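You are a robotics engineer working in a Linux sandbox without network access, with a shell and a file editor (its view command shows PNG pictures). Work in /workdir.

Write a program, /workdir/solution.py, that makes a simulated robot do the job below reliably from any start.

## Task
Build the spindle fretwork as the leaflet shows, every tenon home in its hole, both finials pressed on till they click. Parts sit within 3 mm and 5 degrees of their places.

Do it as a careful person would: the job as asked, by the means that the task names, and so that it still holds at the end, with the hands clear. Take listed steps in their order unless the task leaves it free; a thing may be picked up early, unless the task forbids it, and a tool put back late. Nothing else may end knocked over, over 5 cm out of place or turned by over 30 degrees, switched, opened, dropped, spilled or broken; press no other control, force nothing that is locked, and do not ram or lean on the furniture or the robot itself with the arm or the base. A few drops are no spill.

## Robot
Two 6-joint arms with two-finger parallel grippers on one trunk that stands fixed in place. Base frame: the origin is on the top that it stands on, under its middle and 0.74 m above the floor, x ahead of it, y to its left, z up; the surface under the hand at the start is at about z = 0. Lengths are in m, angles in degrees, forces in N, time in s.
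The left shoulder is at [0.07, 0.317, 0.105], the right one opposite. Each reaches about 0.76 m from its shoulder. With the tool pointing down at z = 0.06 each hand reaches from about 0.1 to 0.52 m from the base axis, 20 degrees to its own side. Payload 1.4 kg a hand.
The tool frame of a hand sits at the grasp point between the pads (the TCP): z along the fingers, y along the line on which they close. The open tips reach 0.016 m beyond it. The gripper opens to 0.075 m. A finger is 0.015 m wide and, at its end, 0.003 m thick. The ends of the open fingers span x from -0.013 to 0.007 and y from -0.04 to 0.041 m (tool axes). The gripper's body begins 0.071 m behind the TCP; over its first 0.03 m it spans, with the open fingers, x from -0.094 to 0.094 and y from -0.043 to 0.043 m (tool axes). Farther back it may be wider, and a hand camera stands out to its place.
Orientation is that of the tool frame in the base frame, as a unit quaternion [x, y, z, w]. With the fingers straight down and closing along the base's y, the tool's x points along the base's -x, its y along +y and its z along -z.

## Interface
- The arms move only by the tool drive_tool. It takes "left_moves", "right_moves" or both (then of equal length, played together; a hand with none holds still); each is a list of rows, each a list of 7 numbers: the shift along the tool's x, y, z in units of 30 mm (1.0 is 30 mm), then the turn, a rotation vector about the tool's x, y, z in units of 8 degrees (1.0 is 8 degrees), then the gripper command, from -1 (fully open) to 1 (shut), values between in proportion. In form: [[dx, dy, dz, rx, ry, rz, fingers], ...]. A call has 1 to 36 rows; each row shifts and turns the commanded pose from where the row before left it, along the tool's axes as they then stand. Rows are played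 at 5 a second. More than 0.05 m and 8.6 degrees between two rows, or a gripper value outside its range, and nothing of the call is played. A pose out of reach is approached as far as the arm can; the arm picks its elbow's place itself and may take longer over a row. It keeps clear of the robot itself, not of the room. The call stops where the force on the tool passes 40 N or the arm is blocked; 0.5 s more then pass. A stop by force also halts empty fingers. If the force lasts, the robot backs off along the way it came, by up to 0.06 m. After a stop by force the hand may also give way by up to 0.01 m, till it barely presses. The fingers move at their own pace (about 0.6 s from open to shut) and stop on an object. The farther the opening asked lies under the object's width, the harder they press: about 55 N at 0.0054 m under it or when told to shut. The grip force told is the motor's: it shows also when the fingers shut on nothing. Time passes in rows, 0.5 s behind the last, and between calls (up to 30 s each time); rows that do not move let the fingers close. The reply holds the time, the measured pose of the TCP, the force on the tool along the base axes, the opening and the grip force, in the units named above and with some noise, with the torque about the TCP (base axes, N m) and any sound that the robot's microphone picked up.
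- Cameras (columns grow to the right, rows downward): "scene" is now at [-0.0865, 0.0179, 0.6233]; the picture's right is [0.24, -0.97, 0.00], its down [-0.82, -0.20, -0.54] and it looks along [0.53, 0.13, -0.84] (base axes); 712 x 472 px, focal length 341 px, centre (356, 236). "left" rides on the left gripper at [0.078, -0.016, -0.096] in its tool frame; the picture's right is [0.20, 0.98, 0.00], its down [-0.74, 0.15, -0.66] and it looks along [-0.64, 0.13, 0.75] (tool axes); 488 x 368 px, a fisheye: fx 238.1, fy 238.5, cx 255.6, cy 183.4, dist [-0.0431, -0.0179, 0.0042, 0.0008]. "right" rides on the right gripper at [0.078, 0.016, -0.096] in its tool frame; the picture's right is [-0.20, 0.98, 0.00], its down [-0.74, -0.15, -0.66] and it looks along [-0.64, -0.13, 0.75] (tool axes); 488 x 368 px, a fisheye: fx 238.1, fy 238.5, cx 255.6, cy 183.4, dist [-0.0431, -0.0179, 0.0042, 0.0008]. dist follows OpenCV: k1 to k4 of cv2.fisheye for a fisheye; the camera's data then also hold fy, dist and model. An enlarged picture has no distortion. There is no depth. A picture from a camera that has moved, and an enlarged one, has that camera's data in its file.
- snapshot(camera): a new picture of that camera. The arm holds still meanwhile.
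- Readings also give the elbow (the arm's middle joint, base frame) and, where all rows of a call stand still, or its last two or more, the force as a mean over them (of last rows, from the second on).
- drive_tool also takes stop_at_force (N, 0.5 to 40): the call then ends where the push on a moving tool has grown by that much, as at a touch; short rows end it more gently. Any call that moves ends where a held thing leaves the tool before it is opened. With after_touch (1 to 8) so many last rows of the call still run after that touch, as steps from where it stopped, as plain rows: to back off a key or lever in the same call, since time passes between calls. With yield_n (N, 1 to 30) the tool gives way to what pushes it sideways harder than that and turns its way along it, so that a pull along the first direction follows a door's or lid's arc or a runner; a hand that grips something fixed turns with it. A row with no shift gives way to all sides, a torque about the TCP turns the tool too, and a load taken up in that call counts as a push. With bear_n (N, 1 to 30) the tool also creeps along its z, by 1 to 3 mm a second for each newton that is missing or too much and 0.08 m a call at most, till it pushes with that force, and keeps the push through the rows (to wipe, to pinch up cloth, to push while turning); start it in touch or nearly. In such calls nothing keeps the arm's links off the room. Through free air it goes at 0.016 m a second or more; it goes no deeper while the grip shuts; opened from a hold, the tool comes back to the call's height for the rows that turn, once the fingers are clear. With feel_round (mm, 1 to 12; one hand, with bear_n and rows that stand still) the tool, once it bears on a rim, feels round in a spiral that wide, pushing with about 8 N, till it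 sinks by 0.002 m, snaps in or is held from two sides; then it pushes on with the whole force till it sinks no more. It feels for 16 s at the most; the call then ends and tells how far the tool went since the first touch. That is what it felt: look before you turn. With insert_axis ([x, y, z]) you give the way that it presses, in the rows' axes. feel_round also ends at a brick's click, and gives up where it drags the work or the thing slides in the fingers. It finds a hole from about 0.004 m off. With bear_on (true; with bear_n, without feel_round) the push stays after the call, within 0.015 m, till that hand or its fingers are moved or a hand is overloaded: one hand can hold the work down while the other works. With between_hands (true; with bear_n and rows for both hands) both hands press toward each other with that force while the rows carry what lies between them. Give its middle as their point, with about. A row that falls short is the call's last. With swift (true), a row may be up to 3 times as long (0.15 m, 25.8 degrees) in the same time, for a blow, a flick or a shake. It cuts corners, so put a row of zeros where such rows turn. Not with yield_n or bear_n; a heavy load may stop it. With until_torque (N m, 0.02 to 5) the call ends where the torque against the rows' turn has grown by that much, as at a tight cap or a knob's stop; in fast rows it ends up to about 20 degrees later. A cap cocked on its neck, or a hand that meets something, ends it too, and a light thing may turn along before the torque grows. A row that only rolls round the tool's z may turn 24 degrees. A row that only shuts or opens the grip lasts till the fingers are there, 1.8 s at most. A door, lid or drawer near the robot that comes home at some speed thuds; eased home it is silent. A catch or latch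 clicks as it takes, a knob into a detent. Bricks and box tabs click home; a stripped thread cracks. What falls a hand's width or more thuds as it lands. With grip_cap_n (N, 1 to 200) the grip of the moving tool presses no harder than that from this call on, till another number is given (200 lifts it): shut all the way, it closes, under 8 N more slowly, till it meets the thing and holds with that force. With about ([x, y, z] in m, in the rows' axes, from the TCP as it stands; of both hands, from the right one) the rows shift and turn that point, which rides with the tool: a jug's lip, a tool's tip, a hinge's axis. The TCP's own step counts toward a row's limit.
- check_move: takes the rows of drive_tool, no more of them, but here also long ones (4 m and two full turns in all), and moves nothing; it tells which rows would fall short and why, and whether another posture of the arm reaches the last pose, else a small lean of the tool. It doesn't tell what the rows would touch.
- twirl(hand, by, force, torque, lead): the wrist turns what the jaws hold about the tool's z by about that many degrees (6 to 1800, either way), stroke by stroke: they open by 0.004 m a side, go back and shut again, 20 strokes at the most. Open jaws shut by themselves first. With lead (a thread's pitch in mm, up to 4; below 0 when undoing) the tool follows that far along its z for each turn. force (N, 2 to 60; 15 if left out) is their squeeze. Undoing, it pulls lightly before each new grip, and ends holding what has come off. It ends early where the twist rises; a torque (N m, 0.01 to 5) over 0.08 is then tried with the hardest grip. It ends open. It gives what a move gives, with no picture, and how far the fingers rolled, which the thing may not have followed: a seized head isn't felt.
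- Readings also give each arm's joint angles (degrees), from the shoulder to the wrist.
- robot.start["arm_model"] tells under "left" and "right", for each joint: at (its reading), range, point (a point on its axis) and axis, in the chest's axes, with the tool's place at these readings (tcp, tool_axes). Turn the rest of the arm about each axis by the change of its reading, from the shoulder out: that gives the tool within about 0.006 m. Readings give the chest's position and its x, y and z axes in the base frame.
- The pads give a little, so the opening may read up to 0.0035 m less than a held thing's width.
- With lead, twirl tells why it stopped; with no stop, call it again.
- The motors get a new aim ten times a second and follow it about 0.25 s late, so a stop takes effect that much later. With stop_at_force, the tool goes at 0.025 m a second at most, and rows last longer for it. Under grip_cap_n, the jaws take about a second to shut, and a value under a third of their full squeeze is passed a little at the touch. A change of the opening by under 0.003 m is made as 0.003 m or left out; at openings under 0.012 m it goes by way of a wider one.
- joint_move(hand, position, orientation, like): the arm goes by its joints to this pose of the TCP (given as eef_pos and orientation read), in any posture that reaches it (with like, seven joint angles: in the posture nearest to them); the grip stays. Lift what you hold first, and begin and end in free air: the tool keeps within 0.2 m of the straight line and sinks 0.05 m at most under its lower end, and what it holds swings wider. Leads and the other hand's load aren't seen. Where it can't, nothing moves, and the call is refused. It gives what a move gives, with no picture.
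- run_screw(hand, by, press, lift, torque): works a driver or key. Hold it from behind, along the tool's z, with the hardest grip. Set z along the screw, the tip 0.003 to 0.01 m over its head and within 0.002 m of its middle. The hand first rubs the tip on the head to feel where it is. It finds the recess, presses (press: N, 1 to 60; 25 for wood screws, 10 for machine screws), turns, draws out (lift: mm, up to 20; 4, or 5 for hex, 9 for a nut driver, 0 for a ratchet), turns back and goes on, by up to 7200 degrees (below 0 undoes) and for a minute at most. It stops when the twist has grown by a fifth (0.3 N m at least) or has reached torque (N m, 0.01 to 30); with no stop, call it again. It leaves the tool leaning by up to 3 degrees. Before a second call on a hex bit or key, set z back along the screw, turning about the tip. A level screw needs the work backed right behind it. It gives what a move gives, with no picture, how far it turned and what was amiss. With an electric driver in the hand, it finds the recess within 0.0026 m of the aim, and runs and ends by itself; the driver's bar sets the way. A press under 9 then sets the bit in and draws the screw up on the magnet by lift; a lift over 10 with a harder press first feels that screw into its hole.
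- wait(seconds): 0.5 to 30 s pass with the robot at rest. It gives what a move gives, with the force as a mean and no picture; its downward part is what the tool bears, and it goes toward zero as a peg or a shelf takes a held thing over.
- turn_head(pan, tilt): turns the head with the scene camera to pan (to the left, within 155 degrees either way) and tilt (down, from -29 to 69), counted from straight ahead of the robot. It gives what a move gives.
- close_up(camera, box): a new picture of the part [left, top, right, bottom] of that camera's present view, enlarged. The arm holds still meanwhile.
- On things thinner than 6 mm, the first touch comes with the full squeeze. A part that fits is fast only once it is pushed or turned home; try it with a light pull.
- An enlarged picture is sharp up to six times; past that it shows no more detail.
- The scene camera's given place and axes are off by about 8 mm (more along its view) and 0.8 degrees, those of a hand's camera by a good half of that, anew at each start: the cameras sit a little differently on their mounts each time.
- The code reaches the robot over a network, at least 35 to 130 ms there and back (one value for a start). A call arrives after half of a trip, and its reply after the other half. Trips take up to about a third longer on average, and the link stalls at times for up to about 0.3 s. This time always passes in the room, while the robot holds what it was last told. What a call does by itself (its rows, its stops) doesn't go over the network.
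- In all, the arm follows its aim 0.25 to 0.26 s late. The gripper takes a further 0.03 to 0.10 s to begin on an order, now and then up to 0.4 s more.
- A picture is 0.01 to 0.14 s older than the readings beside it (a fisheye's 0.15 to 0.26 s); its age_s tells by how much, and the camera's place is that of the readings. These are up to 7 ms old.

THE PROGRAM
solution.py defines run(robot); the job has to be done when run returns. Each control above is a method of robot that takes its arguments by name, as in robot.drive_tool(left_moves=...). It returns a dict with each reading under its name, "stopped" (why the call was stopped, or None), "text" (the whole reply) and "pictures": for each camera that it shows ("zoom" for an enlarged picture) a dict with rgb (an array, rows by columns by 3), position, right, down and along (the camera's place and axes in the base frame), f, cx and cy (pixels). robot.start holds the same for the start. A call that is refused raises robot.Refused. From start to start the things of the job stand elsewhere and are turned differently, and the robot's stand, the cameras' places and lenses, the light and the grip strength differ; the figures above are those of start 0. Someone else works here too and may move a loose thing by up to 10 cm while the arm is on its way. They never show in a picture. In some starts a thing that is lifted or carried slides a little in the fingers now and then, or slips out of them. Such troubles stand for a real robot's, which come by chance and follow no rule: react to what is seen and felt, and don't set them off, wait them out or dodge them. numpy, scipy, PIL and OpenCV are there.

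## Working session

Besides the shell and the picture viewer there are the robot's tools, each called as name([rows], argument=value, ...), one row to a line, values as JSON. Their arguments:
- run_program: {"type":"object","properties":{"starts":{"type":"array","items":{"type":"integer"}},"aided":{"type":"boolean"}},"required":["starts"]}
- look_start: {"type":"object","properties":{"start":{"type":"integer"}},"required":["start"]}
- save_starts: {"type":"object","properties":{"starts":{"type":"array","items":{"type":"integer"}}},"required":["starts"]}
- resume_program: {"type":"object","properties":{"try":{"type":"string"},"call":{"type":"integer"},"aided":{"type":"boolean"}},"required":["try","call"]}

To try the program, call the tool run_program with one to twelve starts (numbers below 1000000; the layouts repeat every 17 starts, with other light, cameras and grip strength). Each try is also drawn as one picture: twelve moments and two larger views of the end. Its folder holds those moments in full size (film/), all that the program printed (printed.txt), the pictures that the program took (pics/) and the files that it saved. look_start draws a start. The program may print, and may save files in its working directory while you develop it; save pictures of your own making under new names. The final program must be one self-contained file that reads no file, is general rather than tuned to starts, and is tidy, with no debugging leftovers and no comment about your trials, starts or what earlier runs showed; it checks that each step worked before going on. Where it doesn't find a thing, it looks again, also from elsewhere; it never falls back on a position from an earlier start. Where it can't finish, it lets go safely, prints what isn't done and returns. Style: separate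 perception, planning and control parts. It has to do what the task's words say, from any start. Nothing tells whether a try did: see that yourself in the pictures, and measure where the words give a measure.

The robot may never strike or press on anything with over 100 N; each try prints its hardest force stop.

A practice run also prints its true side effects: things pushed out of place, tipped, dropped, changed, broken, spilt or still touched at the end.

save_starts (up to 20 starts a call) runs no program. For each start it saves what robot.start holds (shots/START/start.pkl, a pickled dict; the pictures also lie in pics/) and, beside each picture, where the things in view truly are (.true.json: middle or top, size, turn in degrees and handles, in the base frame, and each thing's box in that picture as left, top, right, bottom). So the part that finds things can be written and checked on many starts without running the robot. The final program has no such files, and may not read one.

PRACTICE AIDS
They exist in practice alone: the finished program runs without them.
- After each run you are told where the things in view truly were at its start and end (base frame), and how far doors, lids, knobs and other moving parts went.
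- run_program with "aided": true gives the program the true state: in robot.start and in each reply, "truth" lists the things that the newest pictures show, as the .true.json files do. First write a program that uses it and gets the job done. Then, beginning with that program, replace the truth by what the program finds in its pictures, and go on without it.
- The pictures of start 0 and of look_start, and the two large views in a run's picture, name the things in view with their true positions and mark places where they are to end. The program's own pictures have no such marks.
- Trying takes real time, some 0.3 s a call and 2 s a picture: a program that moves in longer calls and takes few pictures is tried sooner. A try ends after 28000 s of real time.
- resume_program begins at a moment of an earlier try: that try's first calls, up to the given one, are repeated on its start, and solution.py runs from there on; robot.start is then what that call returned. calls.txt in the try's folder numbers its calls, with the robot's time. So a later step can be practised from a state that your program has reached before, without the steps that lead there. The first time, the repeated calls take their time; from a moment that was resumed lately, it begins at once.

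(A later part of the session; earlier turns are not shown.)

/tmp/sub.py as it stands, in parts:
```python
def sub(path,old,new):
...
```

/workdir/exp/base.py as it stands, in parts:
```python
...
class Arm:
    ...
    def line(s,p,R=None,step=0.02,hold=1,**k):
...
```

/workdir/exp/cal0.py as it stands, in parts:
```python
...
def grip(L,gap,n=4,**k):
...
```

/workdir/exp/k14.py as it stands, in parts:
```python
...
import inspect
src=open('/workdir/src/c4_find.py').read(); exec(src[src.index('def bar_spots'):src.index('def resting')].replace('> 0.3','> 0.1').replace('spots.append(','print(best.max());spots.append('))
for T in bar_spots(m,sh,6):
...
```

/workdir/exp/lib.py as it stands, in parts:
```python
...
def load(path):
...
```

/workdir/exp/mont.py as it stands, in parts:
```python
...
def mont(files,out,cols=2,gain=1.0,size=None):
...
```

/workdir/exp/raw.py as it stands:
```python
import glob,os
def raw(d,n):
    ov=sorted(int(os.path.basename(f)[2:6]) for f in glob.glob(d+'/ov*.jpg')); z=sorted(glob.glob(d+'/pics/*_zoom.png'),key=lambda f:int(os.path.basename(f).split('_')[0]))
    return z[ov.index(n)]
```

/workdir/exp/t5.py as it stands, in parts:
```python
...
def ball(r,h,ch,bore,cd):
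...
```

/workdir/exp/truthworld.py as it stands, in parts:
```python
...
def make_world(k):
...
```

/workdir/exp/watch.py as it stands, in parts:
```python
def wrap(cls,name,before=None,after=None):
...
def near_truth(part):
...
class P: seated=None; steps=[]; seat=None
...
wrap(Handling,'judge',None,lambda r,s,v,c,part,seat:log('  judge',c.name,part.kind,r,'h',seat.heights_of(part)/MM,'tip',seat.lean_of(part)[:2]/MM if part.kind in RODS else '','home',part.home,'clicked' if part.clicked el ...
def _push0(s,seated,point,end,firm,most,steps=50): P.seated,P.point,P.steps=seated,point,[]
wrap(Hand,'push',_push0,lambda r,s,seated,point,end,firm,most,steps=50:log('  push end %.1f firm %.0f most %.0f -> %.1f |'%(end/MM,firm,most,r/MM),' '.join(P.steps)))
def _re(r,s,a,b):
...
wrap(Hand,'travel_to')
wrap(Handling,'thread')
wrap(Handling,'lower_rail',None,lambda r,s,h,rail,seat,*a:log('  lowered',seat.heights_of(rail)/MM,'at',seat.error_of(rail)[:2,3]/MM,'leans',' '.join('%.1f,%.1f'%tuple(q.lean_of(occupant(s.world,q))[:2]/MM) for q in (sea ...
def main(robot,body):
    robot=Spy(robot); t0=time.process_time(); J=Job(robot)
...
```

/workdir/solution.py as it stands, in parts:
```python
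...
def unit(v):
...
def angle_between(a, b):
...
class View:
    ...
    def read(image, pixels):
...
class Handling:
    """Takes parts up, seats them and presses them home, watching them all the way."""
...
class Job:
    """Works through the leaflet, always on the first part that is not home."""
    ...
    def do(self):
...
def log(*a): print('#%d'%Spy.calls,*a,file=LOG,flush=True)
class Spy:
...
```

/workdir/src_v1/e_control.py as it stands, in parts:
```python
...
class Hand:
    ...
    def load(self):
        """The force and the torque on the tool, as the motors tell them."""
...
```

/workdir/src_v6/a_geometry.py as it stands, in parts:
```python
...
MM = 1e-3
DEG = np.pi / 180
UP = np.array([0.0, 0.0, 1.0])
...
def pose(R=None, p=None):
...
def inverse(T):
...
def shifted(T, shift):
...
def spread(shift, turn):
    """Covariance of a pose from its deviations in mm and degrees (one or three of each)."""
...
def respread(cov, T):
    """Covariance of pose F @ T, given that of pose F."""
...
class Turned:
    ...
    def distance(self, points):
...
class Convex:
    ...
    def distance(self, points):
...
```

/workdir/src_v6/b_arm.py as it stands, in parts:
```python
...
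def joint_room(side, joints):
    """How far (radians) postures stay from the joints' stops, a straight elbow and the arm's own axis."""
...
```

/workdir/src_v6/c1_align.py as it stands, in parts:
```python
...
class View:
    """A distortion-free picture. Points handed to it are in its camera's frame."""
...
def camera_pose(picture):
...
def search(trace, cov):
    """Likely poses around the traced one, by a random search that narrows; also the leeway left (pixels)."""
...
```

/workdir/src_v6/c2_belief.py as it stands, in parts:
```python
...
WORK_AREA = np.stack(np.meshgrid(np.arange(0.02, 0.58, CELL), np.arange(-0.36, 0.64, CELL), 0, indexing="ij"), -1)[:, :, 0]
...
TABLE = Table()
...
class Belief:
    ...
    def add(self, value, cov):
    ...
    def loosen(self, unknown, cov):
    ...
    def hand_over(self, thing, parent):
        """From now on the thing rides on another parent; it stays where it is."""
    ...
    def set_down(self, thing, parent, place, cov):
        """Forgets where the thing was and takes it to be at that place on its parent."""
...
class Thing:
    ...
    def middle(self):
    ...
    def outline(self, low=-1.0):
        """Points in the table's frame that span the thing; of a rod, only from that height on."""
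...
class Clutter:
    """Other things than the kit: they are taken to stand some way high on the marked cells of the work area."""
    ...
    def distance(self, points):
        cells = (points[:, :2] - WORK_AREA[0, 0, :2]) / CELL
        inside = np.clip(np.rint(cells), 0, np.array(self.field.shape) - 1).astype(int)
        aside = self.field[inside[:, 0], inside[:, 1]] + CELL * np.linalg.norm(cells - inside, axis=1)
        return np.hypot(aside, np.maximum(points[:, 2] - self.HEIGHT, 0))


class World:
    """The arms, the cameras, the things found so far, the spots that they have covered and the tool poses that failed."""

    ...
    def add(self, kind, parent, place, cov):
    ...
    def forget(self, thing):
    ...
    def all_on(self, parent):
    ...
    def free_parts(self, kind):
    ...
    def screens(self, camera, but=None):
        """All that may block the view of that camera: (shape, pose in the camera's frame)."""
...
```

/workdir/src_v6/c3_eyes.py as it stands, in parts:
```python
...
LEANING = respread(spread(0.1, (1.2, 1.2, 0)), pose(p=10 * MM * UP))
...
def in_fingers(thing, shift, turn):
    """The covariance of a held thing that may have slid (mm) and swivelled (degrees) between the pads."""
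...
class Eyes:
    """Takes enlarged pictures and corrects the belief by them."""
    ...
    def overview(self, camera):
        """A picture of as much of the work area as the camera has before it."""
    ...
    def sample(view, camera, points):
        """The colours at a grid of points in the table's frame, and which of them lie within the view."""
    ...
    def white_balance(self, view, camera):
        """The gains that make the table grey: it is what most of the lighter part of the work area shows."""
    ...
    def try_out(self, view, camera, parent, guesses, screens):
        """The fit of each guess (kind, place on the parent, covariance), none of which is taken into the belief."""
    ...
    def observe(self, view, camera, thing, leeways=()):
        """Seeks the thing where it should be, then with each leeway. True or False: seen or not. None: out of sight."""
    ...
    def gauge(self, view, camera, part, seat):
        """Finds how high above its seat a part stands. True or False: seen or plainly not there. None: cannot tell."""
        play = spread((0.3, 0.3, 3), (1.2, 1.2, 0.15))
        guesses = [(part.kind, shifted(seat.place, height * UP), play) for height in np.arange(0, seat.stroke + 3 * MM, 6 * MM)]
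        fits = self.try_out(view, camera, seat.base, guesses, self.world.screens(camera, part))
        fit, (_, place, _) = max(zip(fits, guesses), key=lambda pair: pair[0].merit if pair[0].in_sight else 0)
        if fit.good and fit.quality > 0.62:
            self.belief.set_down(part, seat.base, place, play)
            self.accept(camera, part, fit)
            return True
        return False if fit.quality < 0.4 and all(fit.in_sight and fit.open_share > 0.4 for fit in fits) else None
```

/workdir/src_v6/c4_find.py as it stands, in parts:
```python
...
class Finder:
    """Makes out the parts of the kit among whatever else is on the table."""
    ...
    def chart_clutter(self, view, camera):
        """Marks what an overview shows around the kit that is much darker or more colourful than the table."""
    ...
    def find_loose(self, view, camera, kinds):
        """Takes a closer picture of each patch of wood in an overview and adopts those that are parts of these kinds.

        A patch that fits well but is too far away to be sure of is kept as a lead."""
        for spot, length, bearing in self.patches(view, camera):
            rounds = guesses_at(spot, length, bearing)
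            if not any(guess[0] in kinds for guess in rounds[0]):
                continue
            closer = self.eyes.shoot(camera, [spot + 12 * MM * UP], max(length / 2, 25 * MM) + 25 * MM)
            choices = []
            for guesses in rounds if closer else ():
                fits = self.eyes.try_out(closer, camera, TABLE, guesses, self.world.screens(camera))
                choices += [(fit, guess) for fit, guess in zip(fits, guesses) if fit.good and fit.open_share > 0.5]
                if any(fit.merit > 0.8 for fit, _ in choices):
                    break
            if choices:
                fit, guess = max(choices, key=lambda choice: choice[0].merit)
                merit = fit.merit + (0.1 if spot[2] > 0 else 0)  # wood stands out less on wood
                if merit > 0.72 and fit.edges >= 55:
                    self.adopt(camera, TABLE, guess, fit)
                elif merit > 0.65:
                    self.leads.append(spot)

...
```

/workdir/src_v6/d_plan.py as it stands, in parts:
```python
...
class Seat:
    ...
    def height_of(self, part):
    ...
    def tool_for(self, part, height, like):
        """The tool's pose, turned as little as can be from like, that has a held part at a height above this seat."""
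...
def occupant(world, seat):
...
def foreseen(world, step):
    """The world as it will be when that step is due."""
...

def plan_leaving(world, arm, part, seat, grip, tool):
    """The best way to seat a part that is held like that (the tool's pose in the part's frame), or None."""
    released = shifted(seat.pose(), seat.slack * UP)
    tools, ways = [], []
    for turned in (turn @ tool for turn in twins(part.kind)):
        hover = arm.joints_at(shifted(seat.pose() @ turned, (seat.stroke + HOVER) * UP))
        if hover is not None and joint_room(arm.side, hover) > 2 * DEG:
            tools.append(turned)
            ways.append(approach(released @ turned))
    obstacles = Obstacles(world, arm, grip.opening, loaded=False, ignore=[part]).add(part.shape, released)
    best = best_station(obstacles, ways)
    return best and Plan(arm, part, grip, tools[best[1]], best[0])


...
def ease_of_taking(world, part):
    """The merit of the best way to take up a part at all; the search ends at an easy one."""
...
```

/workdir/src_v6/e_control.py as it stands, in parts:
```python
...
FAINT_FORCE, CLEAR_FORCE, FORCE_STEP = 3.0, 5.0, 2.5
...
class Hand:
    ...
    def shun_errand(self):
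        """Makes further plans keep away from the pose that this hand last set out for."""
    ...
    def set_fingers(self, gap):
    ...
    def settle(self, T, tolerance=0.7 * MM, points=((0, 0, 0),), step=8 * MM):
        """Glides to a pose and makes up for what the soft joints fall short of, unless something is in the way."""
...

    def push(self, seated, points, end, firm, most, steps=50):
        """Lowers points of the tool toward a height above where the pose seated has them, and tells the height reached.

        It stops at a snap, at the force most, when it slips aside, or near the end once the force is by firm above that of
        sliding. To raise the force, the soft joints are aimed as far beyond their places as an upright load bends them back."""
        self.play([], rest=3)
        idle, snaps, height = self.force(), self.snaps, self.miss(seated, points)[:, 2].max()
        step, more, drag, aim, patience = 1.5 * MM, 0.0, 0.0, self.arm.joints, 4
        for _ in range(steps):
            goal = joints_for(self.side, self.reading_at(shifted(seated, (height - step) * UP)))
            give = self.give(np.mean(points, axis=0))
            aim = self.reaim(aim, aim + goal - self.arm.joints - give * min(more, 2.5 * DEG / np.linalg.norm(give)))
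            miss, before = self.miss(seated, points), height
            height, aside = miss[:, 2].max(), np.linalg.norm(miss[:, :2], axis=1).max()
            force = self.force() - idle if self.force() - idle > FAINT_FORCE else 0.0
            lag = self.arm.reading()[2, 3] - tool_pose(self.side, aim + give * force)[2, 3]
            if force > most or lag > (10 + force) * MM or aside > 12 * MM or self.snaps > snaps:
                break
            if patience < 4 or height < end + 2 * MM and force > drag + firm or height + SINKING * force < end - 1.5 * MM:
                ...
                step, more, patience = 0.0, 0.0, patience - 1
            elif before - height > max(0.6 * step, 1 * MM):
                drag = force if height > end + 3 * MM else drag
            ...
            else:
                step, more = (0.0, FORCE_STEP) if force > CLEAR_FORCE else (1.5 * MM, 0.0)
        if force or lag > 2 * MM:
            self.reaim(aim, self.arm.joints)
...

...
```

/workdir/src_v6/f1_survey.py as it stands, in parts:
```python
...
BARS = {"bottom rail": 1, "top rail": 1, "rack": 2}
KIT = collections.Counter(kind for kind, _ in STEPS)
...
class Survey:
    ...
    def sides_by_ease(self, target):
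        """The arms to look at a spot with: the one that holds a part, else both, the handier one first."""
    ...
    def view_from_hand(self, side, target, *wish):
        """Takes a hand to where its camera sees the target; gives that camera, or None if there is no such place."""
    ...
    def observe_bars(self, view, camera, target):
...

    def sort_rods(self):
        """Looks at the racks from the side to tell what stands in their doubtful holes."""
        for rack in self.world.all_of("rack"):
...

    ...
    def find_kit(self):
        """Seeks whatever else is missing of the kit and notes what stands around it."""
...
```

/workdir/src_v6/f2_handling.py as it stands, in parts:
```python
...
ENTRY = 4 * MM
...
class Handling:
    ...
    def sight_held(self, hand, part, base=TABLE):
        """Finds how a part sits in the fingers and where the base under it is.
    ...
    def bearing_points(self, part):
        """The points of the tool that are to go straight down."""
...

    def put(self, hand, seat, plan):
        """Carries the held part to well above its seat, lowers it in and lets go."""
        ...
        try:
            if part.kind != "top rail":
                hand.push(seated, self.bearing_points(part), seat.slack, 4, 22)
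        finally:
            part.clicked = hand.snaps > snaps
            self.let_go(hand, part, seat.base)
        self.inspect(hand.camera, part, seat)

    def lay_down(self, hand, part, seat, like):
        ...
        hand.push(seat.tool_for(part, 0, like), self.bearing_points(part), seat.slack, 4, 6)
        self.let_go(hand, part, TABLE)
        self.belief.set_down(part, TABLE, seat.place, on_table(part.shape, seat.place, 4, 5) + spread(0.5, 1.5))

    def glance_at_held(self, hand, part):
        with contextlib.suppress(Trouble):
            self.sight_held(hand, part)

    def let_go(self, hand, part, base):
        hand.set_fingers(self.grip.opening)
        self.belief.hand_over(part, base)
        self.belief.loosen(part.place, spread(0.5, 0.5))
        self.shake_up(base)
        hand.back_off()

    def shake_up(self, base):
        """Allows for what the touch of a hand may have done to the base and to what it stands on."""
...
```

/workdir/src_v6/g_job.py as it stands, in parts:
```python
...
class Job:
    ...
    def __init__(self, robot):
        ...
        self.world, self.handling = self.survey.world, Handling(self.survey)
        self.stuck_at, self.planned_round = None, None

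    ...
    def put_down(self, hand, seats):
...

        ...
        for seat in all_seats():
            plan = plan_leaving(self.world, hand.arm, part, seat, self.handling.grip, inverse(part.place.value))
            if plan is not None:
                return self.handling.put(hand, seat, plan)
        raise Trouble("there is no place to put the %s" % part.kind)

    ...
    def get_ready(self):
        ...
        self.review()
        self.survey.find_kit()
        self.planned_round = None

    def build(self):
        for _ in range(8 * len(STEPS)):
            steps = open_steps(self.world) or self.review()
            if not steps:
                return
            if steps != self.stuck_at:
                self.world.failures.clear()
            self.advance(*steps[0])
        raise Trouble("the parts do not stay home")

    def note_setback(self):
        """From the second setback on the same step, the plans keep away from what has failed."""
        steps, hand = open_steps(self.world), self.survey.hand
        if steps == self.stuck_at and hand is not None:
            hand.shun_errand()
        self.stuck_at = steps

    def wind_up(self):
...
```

```bash
cd /workdir/exp; cat > k22.py <<'EOF'
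from truthworld import *
from raw import raw
import os
ims=[]
for n in (42,447):
    w,start=make_world(2); d='/workdir/runs/030_start53'
    w.add('ball',TABLE,pose(p=(.364,.512,.013)),spread(1,1)); ball=w.things[-1]; w.clutter=Clutter(w.clutter.marked&False)
    p0=load(d+'/pics/000_scene.png'); sc=w.cameras['scene']; sc.lens=p0; sc.mount.value=camera_pose(p0)
    for t in w.all_on(TABLE): w.ground+=list(t.outline()[:,:2])
    eyes=Eyes(None,w); fd=Finder(eyes); pic=load(raw(d,n))
    sc.balance=eyes.white_balance(View(pic,np.ones(3)),sc); v=View(pic,sc.balance)
    for b in w.all_on(TABLE):
        if b.kind in BARS: eyes.observe(v,sc,b)
    if n>100: w=foreseen(w,('ball',4)); eyes.world=fd.world=w
    fd.chart_clutter(v,sc); later=foreseen(w,('ball',4))
    print(n,'dist',w.clutter.distance(ball.middle()[None])/MM,'now',ease_of_taking(w,ball),'later',ease_of_taking(later,ball))
    col,shown=eyes.sample(v,sc,WORK_AREA); img=((np.clip(col,0,255)/255.)**.7*255).astype(np.uint8)
    img[w.clutter.marked]=(255,0,255); ims.append(cv2.resize(np.ascontiguousarray(img[::-1,::-1]),None,fx=1.6,fy=1.6))
mont(ims,'/workdir/pics/m.png',2)
EOF
OMP_NUM_THREADS=1 python k22.py; grep "^#3[5-9] \|^#4[0-2] \|^#44[0-5] " ../runs/030_start53/log.txt | grep -i "ball" | cut -c1-160
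```

```text
42 dist [34.6103] now -4.561056964161908 later -2.483862716238311
447 dist [27.1025] now -2.7654900678657395 later -2.7654900678657395
#35 search {'ball': 2}
#37    try s ball q0.80 n75 s7 o0.82 [358.8 512.   13. ] ball:0.77 fini:0.43 
#37    try s ball q0.79 n69 s1 o0.85 [357.9 511.   14.8] fini:0.26 ball:0.79 
#38    try s finial q0.28 n80 s5 o1.00 [ 463.1 -315.    12.7] ball:0.17 fini:0.26 NO
#38    try s ball q0.33 n80 s4 o1.00 [ 462.2 -298.8   15.1] fini:0.17 ball:0.32 NO
#39    try s finial q0.27 n121 s3 o1.00 [ 463.4 -239.8   12.1] ball:0.24 fini:0.26 NO
#39    try s ball q0.30 n91 s1 o1.00 [ 454.2 -249.6   14.8] fini:0.19 ball:0.30 NO
#40    try s finial q0.36 n78 s7 o1.00 [605.  235.6  12. ] ball:0.29 fini:0.33 NO
#40    try s ball q0.51 n86 s4 o1.00 [582.9 234.2  14.9] fini:0.26 ball:0.49 NO
#42 RESULT bott 3, post 4, low  3, spin 4, high 3, spin 3, low  3, post 4, ball 6, ball 3, ball 3, top  3, fini 3, fini 3
#445    fit s ball q0.82 n81 s0 d0.1/0.3 
```

```bash
cd /tmp; cat sub.py; cat > /tmp/ed1.py <<'EOF'
from sub import sub
S='/workdir/src/'
# 1 rare poses need to fit clearly better
sub(S+'c4_find.py','''            for guesses in rounds if closer else ():
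                fits = self.eyes.try_out(closer, camera, TABLE, guesses, self.world.screens(camera))
                choices += [(fit, guess) for fit, guess in zip(fits, guesses) if fit.good and fit.open_share > 0.5]
                if any(fit.merit > 0.8 for fit, _ in choices):
                    break
            if choices:
                fit, guess = max(choices, key=lambda choice: choice[0].merit)
''','''            for rarity, guesses in enumerate(rounds if closer else ()):
                fits = self.eyes.try_out(closer, camera, TABLE, guesses, self.world.screens(camera))
                choices += [(fit.merit - 0.05 * rarity, fit, guess) for fit, guess in zip(fits, guesses)
                            if fit.good and fit.open_share > 0.5]
                if any(choice[0] > 0.8 for choice in choices):
                    break
            if choices:
                _, fit, guess = max(choices, key=lambda choice: choice[0])
''')
# 2 look closer
sub(S+'f1_survey.py','''    def sort_rods(self):
''','''    def look_closer(self, part):
        """Makes out a part on the table anew, from nearby."""
        spot = part.middle()
        camera = self.view_from_hand(self.sides_by_ease(spot)[0], spot, 0, 15, 0.25)
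        if camera is not None:
            self.world.forget(part)
            view = self.eyes.overview(camera)
            self.observe_bars(view, camera, spot)
            self.finder.find_loose(view, camera, [part.kind])

    def sort_rods(self):
''')
sub(S+'c2_belief.py','''        return np.hypot(aside, np.maximum(points[:, 2] - self.HEIGHT, 0))
''','''        return np.hypot(aside, np.maximum(points[:, 2] - self.HEIGHT, 0))

    def without(self, spot):
        return Clutter(self.marked & (np.linalg.norm(WORK_AREA - spot, axis=-1) > 0.1))
''')
sub(S+'g_job.py','''        self.survey.find_kit()
        self.planned_round = None
''','''        self.survey.find_kit()
        if self.stuck_twice and self.stuck_at and self.stuck_at[0][0] != "top rail":
            self.reconsider(self.stuck_at[0][0])
        self.planned_round = None

    def reconsider(self, kind):
        """Looks closely at the loose parts of a kind; what seems to stand in the way of one may be flat, or the floor."""
        for part in self.world.free_parts(kind):
            if part.parent is TABLE:
                self.survey.look_closer(part)
        self.survey.search(KIT)
        for part in self.world.free_parts(kind):
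            if ease_of_taking(self.world, part) == -np.inf:
                self.world.clutter = self.world.clutter.without(part.middle())
''')
sub(S+'g_job.py','''        if steps == self.stuck_at and hand is not None:
            hand.shun_errand()
        self.stuck_at = steps
''','''        self.stuck_twice, self.stuck_at = steps == self.stuck_at, steps
        if self.stuck_twice and hand is not None:
            hand.shun_errand()
''')
sub(S+'g_job.py','self.stuck_at, self.planned_round = None, None','self.stuck_at, self.stuck_twice, self.planned_round = None, False, None')
# 3 gentle push
sub(S+'e_control.py','''    def push(self, seated, points, end, firm, most, steps=50):''','''    def push(self, seated, points, end, firm, most, steps=50, gently=False):''')
sub(S+'e_control.py','''upright load bends them back."""''','''upright load bends them back.
        Gently, the force rises in smaller steps and only while the points are well on their line."""''')
sub(S+'e_control.py','''            elif before - height > max(0.6 * step, 1 * MM):''','''            elif gently and force and aside > 2 * MM and (step or more):
                step, more = 0.0, 0.0
            elif before - height > max(0.6 * step, 1 * MM):''')
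sub(S+'e_control.py','''                step, more = (0.0, FORCE_STEP) if force > CLEAR_FORCE else (1.5 * MM, 0.0)
''','''                rise = 0.6 * FORCE_STEP if gently and force > 8 else FORCE_STEP
                step, more = (0.0, rise) if force > CLEAR_FORCE else (1.5 * MM, 0.0)
''')
# 4 staged start of a ball
sub(S+'f2_handling.py','''    def put(self, hand, seat, plan):''','''    def start_ball(self, hand, ball, seat, seated, like):
        """Works the held ball well onto its dowel. A tight one may swivel in the fingers and jam; it is then set straight."""
        for _ in range(3):
            hand.push(seated, self.bearing_points(ball), seat.stroke - 16 * MM, np.inf, 21, gently=True)
            self.belief.loosen(ball.place, in_fingers(ball, 2, 5))
            self.belief.loosen(seat.base.place, 0.3 * LEANING)
            self.glance_at_held(hand, ball, seat.base)
            if seat.height_of(ball) < seat.stroke - 14 * MM:
                break
            seated = seat.tool_for(ball, 0, like)
            hand.settle(seat.tool_for(ball, seat.height_of(ball), like), 1 * MM, [ball.place.value[:3, 3]], 3 * MM)
        return seated

    def put(self, hand, seat, plan):''')
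sub(S+'f2_handling.py','''            if part.kind != "top rail":
                hand.push(seated, self.bearing_points(part), seat.slack, 4, 22)
        finally:
            part.clicked = hand.snaps > snaps
            self.let_go(hand, part, seat.base)
''','''            if part.kind == "ball":
                seated = self.start_ball(hand, part, seat, seated, like)
            if part.kind != "top rail":
                hand.push(seated, self.bearing_points(part), seat.slack, 4, 22)
        finally:
            part.clicked = hand.snaps > snaps
            self.let_go(hand, part, seat)
''')
sub(S+'f2_handling.py','self.let_go(hand, part, TABLE)','self.let_go(hand, part, seat)')
sub(S+'f2_handling.py','''    def glance_at_held(self, hand, part):
        with contextlib.suppress(Trouble):
            self.sight_held(hand, part)

    def let_go(self, hand, part, base):
        hand.set_fingers(self.grip.opening)
        self.belief.hand_over(part, base)
        self.belief.loosen(part.place, spread(0.5, 0.5))
        self.shake_up(base)
''','''    def glance_at_held(self, hand, part, base=TABLE):
        with contextlib.suppress(Trouble):
            self.sight_held(hand, part, base)

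    def let_go(self, hand, part, seat):
        """Leaves a part at its seat; if the fingers have slid far aside, they have most likely left it at the entry."""
        hand.set_fingers(self.grip.opening)
        self.belief.hand_over(part, seat.base)
        self.belief.loosen(part.place, spread(0.5, 0.5))
        if occupant(self.world, seat) is not part:
            self.belief.set_down(part, seat.base, shifted(seat.place, (seat.stroke - 2 * ENTRY) * UP), spread(2, 4))
        self.shake_up(seat.base)
''')
# 5 gauge: cocked parts
sub(S+'c3_eyes.py','''        guesses = [(part.kind, shifted(seat.place, height * UP), play) for height in np.arange(0, seat.stroke + 3 * MM, 6 * MM)]
''','''        guesses = [(part.kind, shifted(seat.place, height * UP), play) for height in np.arange(0, seat.stroke + 3 * MM, 6 * MM)]
        if part.kind == "ball":
            cocked = respread(spread((0.3, 0.3, 2), (9, 9, 0.15)), pose(p=9 * MM * UP))
            guesses.append((part.kind, shifted(seat.place, (seat.stroke - 10 * MM) * UP), cocked))
''')
sub(S+'c3_eyes.py','''        fit, (_, place, _) = max(''','''        fit, (_, place, play) = max(''')
# 7 lenient leaving
sub(S+'d_plan.py','''def plan_leaving(world, arm, part, seat, grip, tool):
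    """The best way to seat a part that is held like that (the tool's pose in the part's frame), or None."""''','''def plan_leaving(world, arm, part, seat, grip, tool, room=2 * DEG):
    """The best way to seat a part held like that (the tool's pose in its frame) with some room for the joints, or None."""''')
sub(S+'d_plan.py','joint_room(arm.side, hover) > 2 * DEG:','joint_room(arm.side, hover) > room:')
sub(S+'g_job.py','''            plan = plan_leaving(self.world, hand.arm, part, seat, self.handling.grip, inverse(part.place.value))
            if plan is not None:
                return self.handling.put(hand, seat, plan)
''','''            for room in (2 * DEG, 0) if seat in seats else (2 * DEG,):
                plan = plan_leaving(self.world, hand.arm, part, seat, self.handling.grip, inverse(part.place.value), room)
                if plan is not None:
                    return self.handling.put(hand, seat, plan)
''')
EOF
python ed1.py; cd /workdir; grep -n "def respread" -A6 src/a_geometry.py; grep -n "class Fit" -A32 src/c1_align.py | head -50
```

```text
def sub(path,old,new):
    p='/workdir/src/'+path; s=open(p).read(); assert s.count(old)==1,(path,s.count(old),old); open(p,'w').write(s.replace(old,new))
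121:def respread(cov, T):
122-    """Covariance of pose F @ T, given that of pose F."""
123-    R, p = T[:3, :3], T[:3, 3]
124-    A = np.zeros((6, 6))
125-    A[:3, :3] = A[3:, 3:] = R.T
126-    A[:3, 3:] = R.T @ np.cross(np.eye(3), p).T
127-    return A @ cov @ A.T
110:class Fit:
111-    """A shape's pose T in a view, with what the edges alone say about its change from the anchor pose."""
112-
113-    def __init__(self, T, anchor=None, information=None, pull=None, quality=0.0, edges=0, surprise=0.0, open_share=0.0):
114-        self.T, self.anchor, self.information, self.pull = T, anchor, information, pull
115-        self.quality, self.edges, self.surprise, self.open_share = quality, edges, surprise, open_share
116-
117-    @property
118-    def merit(self):
119-        return self.quality - 0.004 * self.surprise
120-
121-    @property
122-    def in_sight(self):
123-        return self.edges >= 25
124-
125-    @property
126-    def good(self):
127-        return self.in_sight and self.quality > 0.55 and self.surprise < 25
128-
129-    @property
130-    def fair(self):
131-        return self.in_sight and self.quality > 0.42 and self.surprise < 12
132-
133-
134-def many_poses(T, changes):
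135-    poses = np.tile(np.eye(4), (len(changes), 1, 1))
136-    poses[:, :3, :3], poses[:, :3, 3] = Rotation.from_rotvec(changes[:, 3:]).as_matrix(), changes[:, :3]
137-    return T @ poses
138-
139-
140-def search(trace, cov):
141-    """Likely poses around the traced one, by a random search that narrows; also the leeway left (pixels)."""
142-    values, vectors = np.linalg.eigh(cov)Traceback (most recent call last):
  File "/tmp/ed1.py", line 4, in <module>
    sub(S+'c4_find.py','''            for guesses in rounds if closer else ():
    ~~~^^^^^^^^^^^^^^^^^^^^^^^^^^^^^^^^^^^^^^^^^^^^^^^^^^^^^^^^^^^^^^^^^^^^^^^
                    fits = self.eyes.try_out(closer, camera, TABLE, guesses, self.world.screens(camera))
                    ^^^^^^^^^^^^^^^^^^^^^^^^^^^^^^^^^^^^^^^^^^^^^^^^^^^^^^^^^^^^^^^^^^^^^^^^^^^^^^^^^^^^
    ...<12 lines>...
                    _, fit, guess = max(choices, key=lambda choice: choice[0])
                    ^^^^^^^^^^^^^^^^^^^^^^^^^^^^^^^^^^^^^^^^^^^^^^^^^^^^^^^^^^
    ''')
    ^^^^
  File "/tmp/sub.py", line 2, in sub
    p='/workdir/src/'+path; s=open(p).read(); assert s.count(old)==1,(path,s.count(old),old); open(p,'w').write(s.replace(old,new))
                              ~~~~^^^
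FileNotFoundError: [Errno 2] No such file or directory: '/workdir/src//workdir/src/c4_find.py'
```

```bash
cd /tmp; sed -i "s#^S='/workdir/src/'#S=''#" ed1.py; python ed1.py; cd /workdir; sed -i 's/def _push0(s,seated,point,end,firm,most,steps=50)/def _push0(s,seated,point,end,firm,most,steps=50,gently=0)/; s/lambda r,s,seated,point,end,firm,most,steps=50:log/lambda r,s,seated,point,end,firm,most,steps=50,gently=0:log/' exp/watch.py
python - <<'EOF'
p='/workdir/exp/watch.py'; s=open(p).read()
s=s.replace("wrap(Handling,'thread')","wrap(Handling,'thread')\nwrap(Survey,'look_closer',lambda s,p:log('look_closer',p.kind,p.middle()/MM))\nwrap(Handling,'glance_at_held',None,lambda r,s,h,part,base=TABLE:base is not TABLE and log('  glance h %.1f lean %.1f'%(P.seat.height_of(part)/MM,angle_between(P.seat.pose()[:3,2],part.pose()[:3,2])/DEG),near_truth(part)))")
open(p,'w').write(s)
EOF
cat exp/full.py; cat exp/mk.sh; cat > exp/e41.py <<'EOF'

_sb=Handling.start_ball
def start_ball(self,hand,ball,seat,seated,like):
    side=unit(like[:3,0]*[1,1,0])*(8*MM if Spy.calls%2 else -8*MM)
    h=hand.push(seated,self.bearing_points(ball),seat.stroke-9*MM,np.inf,8)
    if h>seat.stroke-10*MM:
        log('FORCE COCK'); hand.push(shifted(seated,side),self.bearing_points(ball),seat.stroke-13*MM,np.inf,16,8)
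        self.belief.loosen(ball.place, in_fingers(ball, 2, 5)); self.belief.loosen(seat.base.place, LEANING); self.glance_at_held(hand,ball,seat.base)
    return _sb(self,hand,ball,seat,seated,like)
Handling.start_ball=start_ball
_adv=Job.advance
class Done(Exception): pass
def advance(self,kind,hole):
    if kind=='top rail': raise Done()
    _adv(self,kind,hole)
Job.advance=advance
MOST_SETBACKS=4
def body(J):
    try: J.do()
    except Done: print('balls done')
def run(robot): main(robot,body)
EOF
sh exp/mk.sh watch e41; python -c "import ast;ast.parse(open('/workdir/solution.py').read())"; cd exp; OMP_NUM_THREADS=1 python t6.py 2 13
```

```text
MOST_SETBACKS=6
def run(robot): main(robot,Job.do)
#!/bin/sh
# mk.sh eN : src + dev wrapper + experiment -> solution.py
cd /workdir; cat src/[a-z]*.py exp/dev.py > solution.py; for f in "$@"; do cat exp/$f.py >> solution.py; done; python3 -m py_compile solution.py
2 (1s) ba2:L20(-2)+L37(-3) ba4:L20(-2)+L11(-0) ba6:L30(-3)+L37(-3) to4:L32@44(-5)+L-20@3(-2) fi1:RELAY L83(-1)[160. 141.]>L80(-3)+L15(-3) fi7:RELAY L104(-1)[176.  14.]>L80(-3)+L20(-4) cpu 20
13 (0s) ba2:L20(-2)+L37(-3) ba4:L20(-2)+L11(-0) ba6:RELAY L-10(-1)[160.  90.]>L20(-2)+L37(-3) to4:L32@-5(-4)+L20@-3(-2) fi1:R80(-4)+L15(-3) fi7:RELAY L111(-2)[160. 141.]>L80(-3)+L20(-4) cpu 20
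```

run_program(starts=[53,49,54,48], aided=true)

```text
start 53: the program ran to its end; ended at 994 s after 556 calls; force stops 0; side effects: none; picture: runs/031_start53/film.png
truly, at the start (base frame, m): wide bottom rail middle [0.359, 0.188, 0.012], turned -87.0 degrees; dark end post middle [0.335, 0.436, 0.097], turned -86.0 degrees; low collar dowel middle [0.334, -0.055, 0.088], turned -104.0 degrees; turned spindle middle [0.467, 0.445, 0.088], turned -86.0 degrees; high collar dowel middle [0.462, -0.087, 0.088], turned -104.0 degrees; turned spindle middle [0.398, -0.071, 0.088], turned -104.0 degrees; low collar dowel middle [0.269, 0.432, 0.088], turned -86.0 degrees; dark end post middle [0.401, 0.441, 0.097], turned -86.0 degrees; drilled ball middle [0.364, 0.512, 0.013], turned -178.0 degrees; drilled ball middle [0.223, 0.097, 0.013], turned 104.0 degrees; drilled ball middle [0.171, 0.133, 0.013], turned -15.0 degrees; narrow top rail middle [0.485, 0.183, 0.009], turned -86.0 degrees; acorn finial middle [0.143, 0.244, 0.012], turned -4.0 degrees; acorn finial middle [0.249, 0.218, 0.012], turned 18.0 degrees; red twenty amp breaker middle [0.38, -0.275, 0.033], turned -90.0 degrees; yellow twenty five amp breaker middle [0.38, -0.33, 0.033], turned -90.0 degrees
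truly, at the end (base frame, m): wide bottom rail middle [0.359, 0.188, 0.012], turned -87.0 degrees; dark end post middle [0.367, 0.039, 0.095], turned -146.0 degrees; low collar dowel middle [0.354, 0.288, 0.086], turned -44.0 degrees; turned spindle middle [0.362, 0.138, 0.086], turned -135.0 degrees; high collar dowel middle [0.36, 0.188, 0.086], turned -77.0 degrees; turned spindle middle [0.356, 0.238, 0.086], turned -66.0 degrees; low collar dowel middle [0.364, 0.088, 0.086], turned -148.0 degrees; dark end post middle [0.352, 0.338, 0.095], turned -97.0 degrees; drilled ball middle [0.354, 0.288, 0.067], turned 66.0 degrees; drilled ball middle [0.365, 0.088, 0.067], turned 97.0 degrees; drilled ball middle [0.361, 0.188, 0.109], turned -15.0 degrees; narrow top rail middle [0.485, 0.183, 0.009], turned -86.0 degrees; acorn finial middle [0.143, 0.244, 0.012], turned -4.0 degrees; acorn finial middle [0.249, 0.218, 0.012], turned 18.0 degrees; drilled offcut middle [0.368, 0.439, 0.013], turned -86.0 degrees; fretwork leaflet middle [0.655, 0.261, 0.133], turned -89.0 degrees
truly, parts that move: lift crank wheel turns from 0 (shut) to 2880 (open) degrees: -0 at the start, -0 to -0 on the way, -0 at the end
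balls done
calls 556 pics 103 clock 994 cpu 99

start 49: the program ran to its end; ended at 1070 s after 623 calls; force stops 0; side effects: none; picture: runs/031_start49/film.png
truly, at the start (base frame, m): wide bottom rail middle [0.281, 0.192, 0.012], turned -91.0 degrees; dark end post middle [0.195, 0.472, 0.097], turned -91.0 degrees; low collar dowel middle [0.228, -0.066, 0.088], turned -89.0 degrees; turned spindle middle [0.327, 0.47, 0.088], turned -91.0 degrees; high collar dowel middle [0.36, -0.062, 0.088], turned -89.0 degrees; turned spindle middle [0.294, -0.064, 0.088], turned -89.0 degrees; low collar dowel middle [0.129, 0.473, 0.088], turned -91.0 degrees; dark end post middle [0.261, 0.471, 0.097], turned -91.0 degrees; drilled ball middle [0.137, 0.106, 0.013], turned 92.0 degrees; drilled ball middle [0.361, 0.27, 0.013], turned 145.0 degrees; drilled ball middle [0.136, 0.159, 0.013], turned -11.0 degrees; narrow top rail middle [0.455, 0.195, 0.009], turned 95.0 degrees; acorn finial middle [0.414, 0.464, 0.012], turned 149.0 degrees; acorn finial middle [0.141, 0.254, 0.012], turned 134.0 degrees; brass ground bar middle [0.415, -0.28, 0.008], turned -90.0 degrees; red twenty amp breaker middle [0.33, -0.275, 0.033], turned -90.0 degrees
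truly, at the end (base frame, m): wide bottom rail middle [0.281, 0.192, 0.012], turned -91.0 degrees; dark end post middle [0.283, 0.343, 0.095], turned -131.0 degrees; low collar dowel middle [0.282, 0.292, 0.086], turned -36.0 degrees; turned spindle middle [0.281, 0.143, 0.086], turned -165.0 degrees; high collar dowel middle [0.281, 0.192, 0.086], turned -45.0 degrees; turned spindle middle [0.281, 0.243, 0.086], turned -55.0 degrees; low collar dowel middle [0.279, 0.093, 0.086], turned 168.0 degrees; dark end post middle [0.279, 0.042, 0.095], turned -180.0 degrees; drilled ball middle [0.279, 0.093, 0.067], turned 125.0 degrees; drilled ball middle [0.281, 0.193, 0.109], turned 75.0 degrees; drilled ball middle [0.283, 0.292, 0.067], turned 12.0 degrees; narrow top rail middle [0.455, 0.195, 0.009], turned 95.0 degrees; acorn finial middle [0.414, 0.464, 0.012], turned 149.0 degrees; acorn finial middle [0.141, 0.254, 0.012], turned 134.0 degrees; drilled offcut middle [0.228, 0.472, 0.013], turned -91.0 degrees; fretwork leaflet middle [0.623, 0.152, 0.133], turned -94.0 degrees
truly, parts that move: lift crank wheel turns from 0 (shut) to 2880 (open) degrees: -0 at the start, -0 to -0 on the way, -0 at the end
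balls done
calls 623 pics 104 clock 1070 cpu 107

start 54: the program ran to its end; ended at 817 s after 465 calls; force stops 0; side effects: none; picture: runs/031_start54/film.png
truly, at the start (base frame, m): wide bottom rail middle [0.254, 0.268, 0.012], turned -92.0 degrees; dark end post middle [0.19, 0.525, 0.097], turned -87.0 degrees; low collar dowel middle [0.215, -0.02, 0.088], turned -88.0 degrees; turned spindle middle [0.322, 0.531, 0.088], turned -87.0 degrees; high collar dowel middle [0.347, -0.016, 0.088], turned -88.0 degrees; turned spindle middle [0.281, -0.018, 0.088], turned -88.0 degrees; low collar dowel middle [0.124, 0.521, 0.088], turned -87.0 degrees; dark end post middle [0.256, 0.528, 0.097], turned -87.0 degrees; drilled ball middle [0.328, 0.182, 0.013], turned -20.0 degrees; drilled ball middle [0.33, 0.394, 0.013], turned -102.0 degrees; drilled ball middle [0.124, -0.014, 0.013], turned -95.0 degrees; narrow top rail middle [0.39, 0.24, 0.009], turned -90.0 degrees; acorn finial middle [0.153, 0.204, 0.012], turned 153.0 degrees; acorn finial middle [0.453, -0.11, 0.012], turned -42.0 degrees; yellow twenty five amp breaker middle [0.33, -0.28, 0.033], turned -90.0 degrees; brass ground bar middle [0.415, -0.23, 0.008], turned -90.0 degrees
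truly, at the end (base frame, m): wide bottom rail middle [0.254, 0.268, 0.012], turned -92.0 degrees; dark end post middle [0.26, 0.418, 0.095], turned -122.0 degrees; low collar dowel middle [0.257, 0.367, 0.086], turned -12.0 degrees; turned spindle middle [0.252, 0.218, 0.086], turned -153.0 degrees; high collar dowel middle [0.254, 0.268, 0.086], turned -44.0 degrees; turned spindle middle [0.256, 0.318, 0.086], turned -22.0 degrees; low collar dowel middle [0.251, 0.168, 0.086], turned 168.0 degrees; dark end post middle [0.248, 0.118, 0.095], turned 179.0 degrees; drilled ball middle [0.254, 0.267, 0.109], turned -12.0 degrees; drilled ball middle [0.257, 0.368, 0.067], turned 177.0 degrees; drilled ball middle [0.251, 0.169, 0.067], turned -38.0 degrees; narrow top rail middle [0.39, 0.24, 0.009], turned -90.0 degrees; acorn finial middle [0.153, 0.204, 0.012], turned 153.0 degrees; acorn finial middle [0.453, -0.11, 0.012], turned -42.0 degrees; drilled offcut middle [0.223, 0.526, 0.013], turned -87.0 degrees; fretwork leaflet middle [0.606, 0.312, 0.133], turned -86.0 degrees
truly, parts that move: lift crank wheel turns from 0 (shut) to 2880 (open) degrees: -0 at the start, -0 to -0 on the way, -0 at the end
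balls done
calls 465 pics 94 clock 816 cpu 81

start 48: the program ran to its end; ended at 1284 s after 705 calls; force stops 0; side effects: none; picture: runs/031_start48/film.png
truly, at the start (base frame, m): wide bottom rail middle [0.337, 0.111, 0.012], turned -89.0 degrees; dark end post middle [0.379, 0.354, 0.097], turned -94.0 degrees; low collar dowel middle [0.236, -0.15, 0.088], turned -90.0 degrees; turned spindle middle [0.51, 0.346, 0.088], turned -94.0 degrees; high collar dowel middle [0.368, -0.149, 0.088], turned -90.0 degrees; turned spindle middle [0.302, -0.15, 0.088], turned -90.0 degrees; low collar dowel middle [0.313, 0.359, 0.088], turned -94.0 degrees; dark end post middle [0.444, 0.35, 0.097], turned -94.0 degrees; drilled ball middle [0.232, 0.363, 0.013], turned -89.0 degrees; drilled ball middle [0.206, 0.061, 0.013], turned 66.0 degrees; drilled ball middle [0.24, 0.238, 0.013], turned 30.0 degrees; narrow top rail middle [0.472, 0.103, 0.009], turned -84.0 degrees; acorn finial middle [0.123, 0.151, 0.012], turned -48.0 degrees; acorn finial middle [0.482, -0.256, 0.012], turned 54.0 degrees; red twenty amp breaker middle [0.38, -0.32, 0.033], turned -90.0 degrees; red twenty amp breaker middle [0.38, -0.375, 0.033], turned -90.0 degrees
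truly, at the end (base frame, m): wide bottom rail middle [0.324, 0.117, 0.012], turned -90.0 degrees; dark end post middle [0.323, -0.033, 0.095], turned -160.0 degrees; low collar dowel middle [0.312, 0.205, 0.094], turned -17.0 degrees; turned spindle middle [0.324, 0.067, 0.086], turned -166.0 degrees; high collar dowel middle [0.324, 0.117, 0.087], turned -70.0 degrees; turned spindle middle [0.324, 0.167, 0.086], turned -70.0 degrees; low collar dowel middle [0.323, 0.017, 0.086], turned -147.0 degrees; dark end post middle [0.324, 0.267, 0.095], turned -109.0 degrees; drilled ball middle [0.343, 0.309, 0.013], turned -43.0 degrees; drilled ball middle [0.324, 0.017, 0.067], turned 62.0 degrees; drilled ball middle [0.324, 0.117, 0.11], turned -2.0 degrees; narrow top rail middle [0.472, 0.103, 0.009], turned -84.0 degrees; acorn finial middle [0.123, 0.151, 0.012], turned -48.0 degrees; acorn finial middle [0.482, -0.256, 0.012], turned 54.0 degrees; lift crank wheel middle [0.08, 0.76, 0.277], turned to -0.0 degrees (shut 0.0, open 2880.0)
truly, parts that move: lift crank wheel turns from 0 (shut) to 2880 (open) degrees: -0 at the start, -0 to -0 on the way, -0 at the end
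Setback: the ball is not in its place.
Setback: no arm can bring a ball to its place.
Setback: the low dowel is not in its place.
Setback: no low dowel is to be found.
Not done: the low dowel at hole 6, the ball at hole 6, the top rail at hole 4, the finial at hole 1, the finial at hole 7
calls 705 pics 163 clock 1284 cpu 177
```

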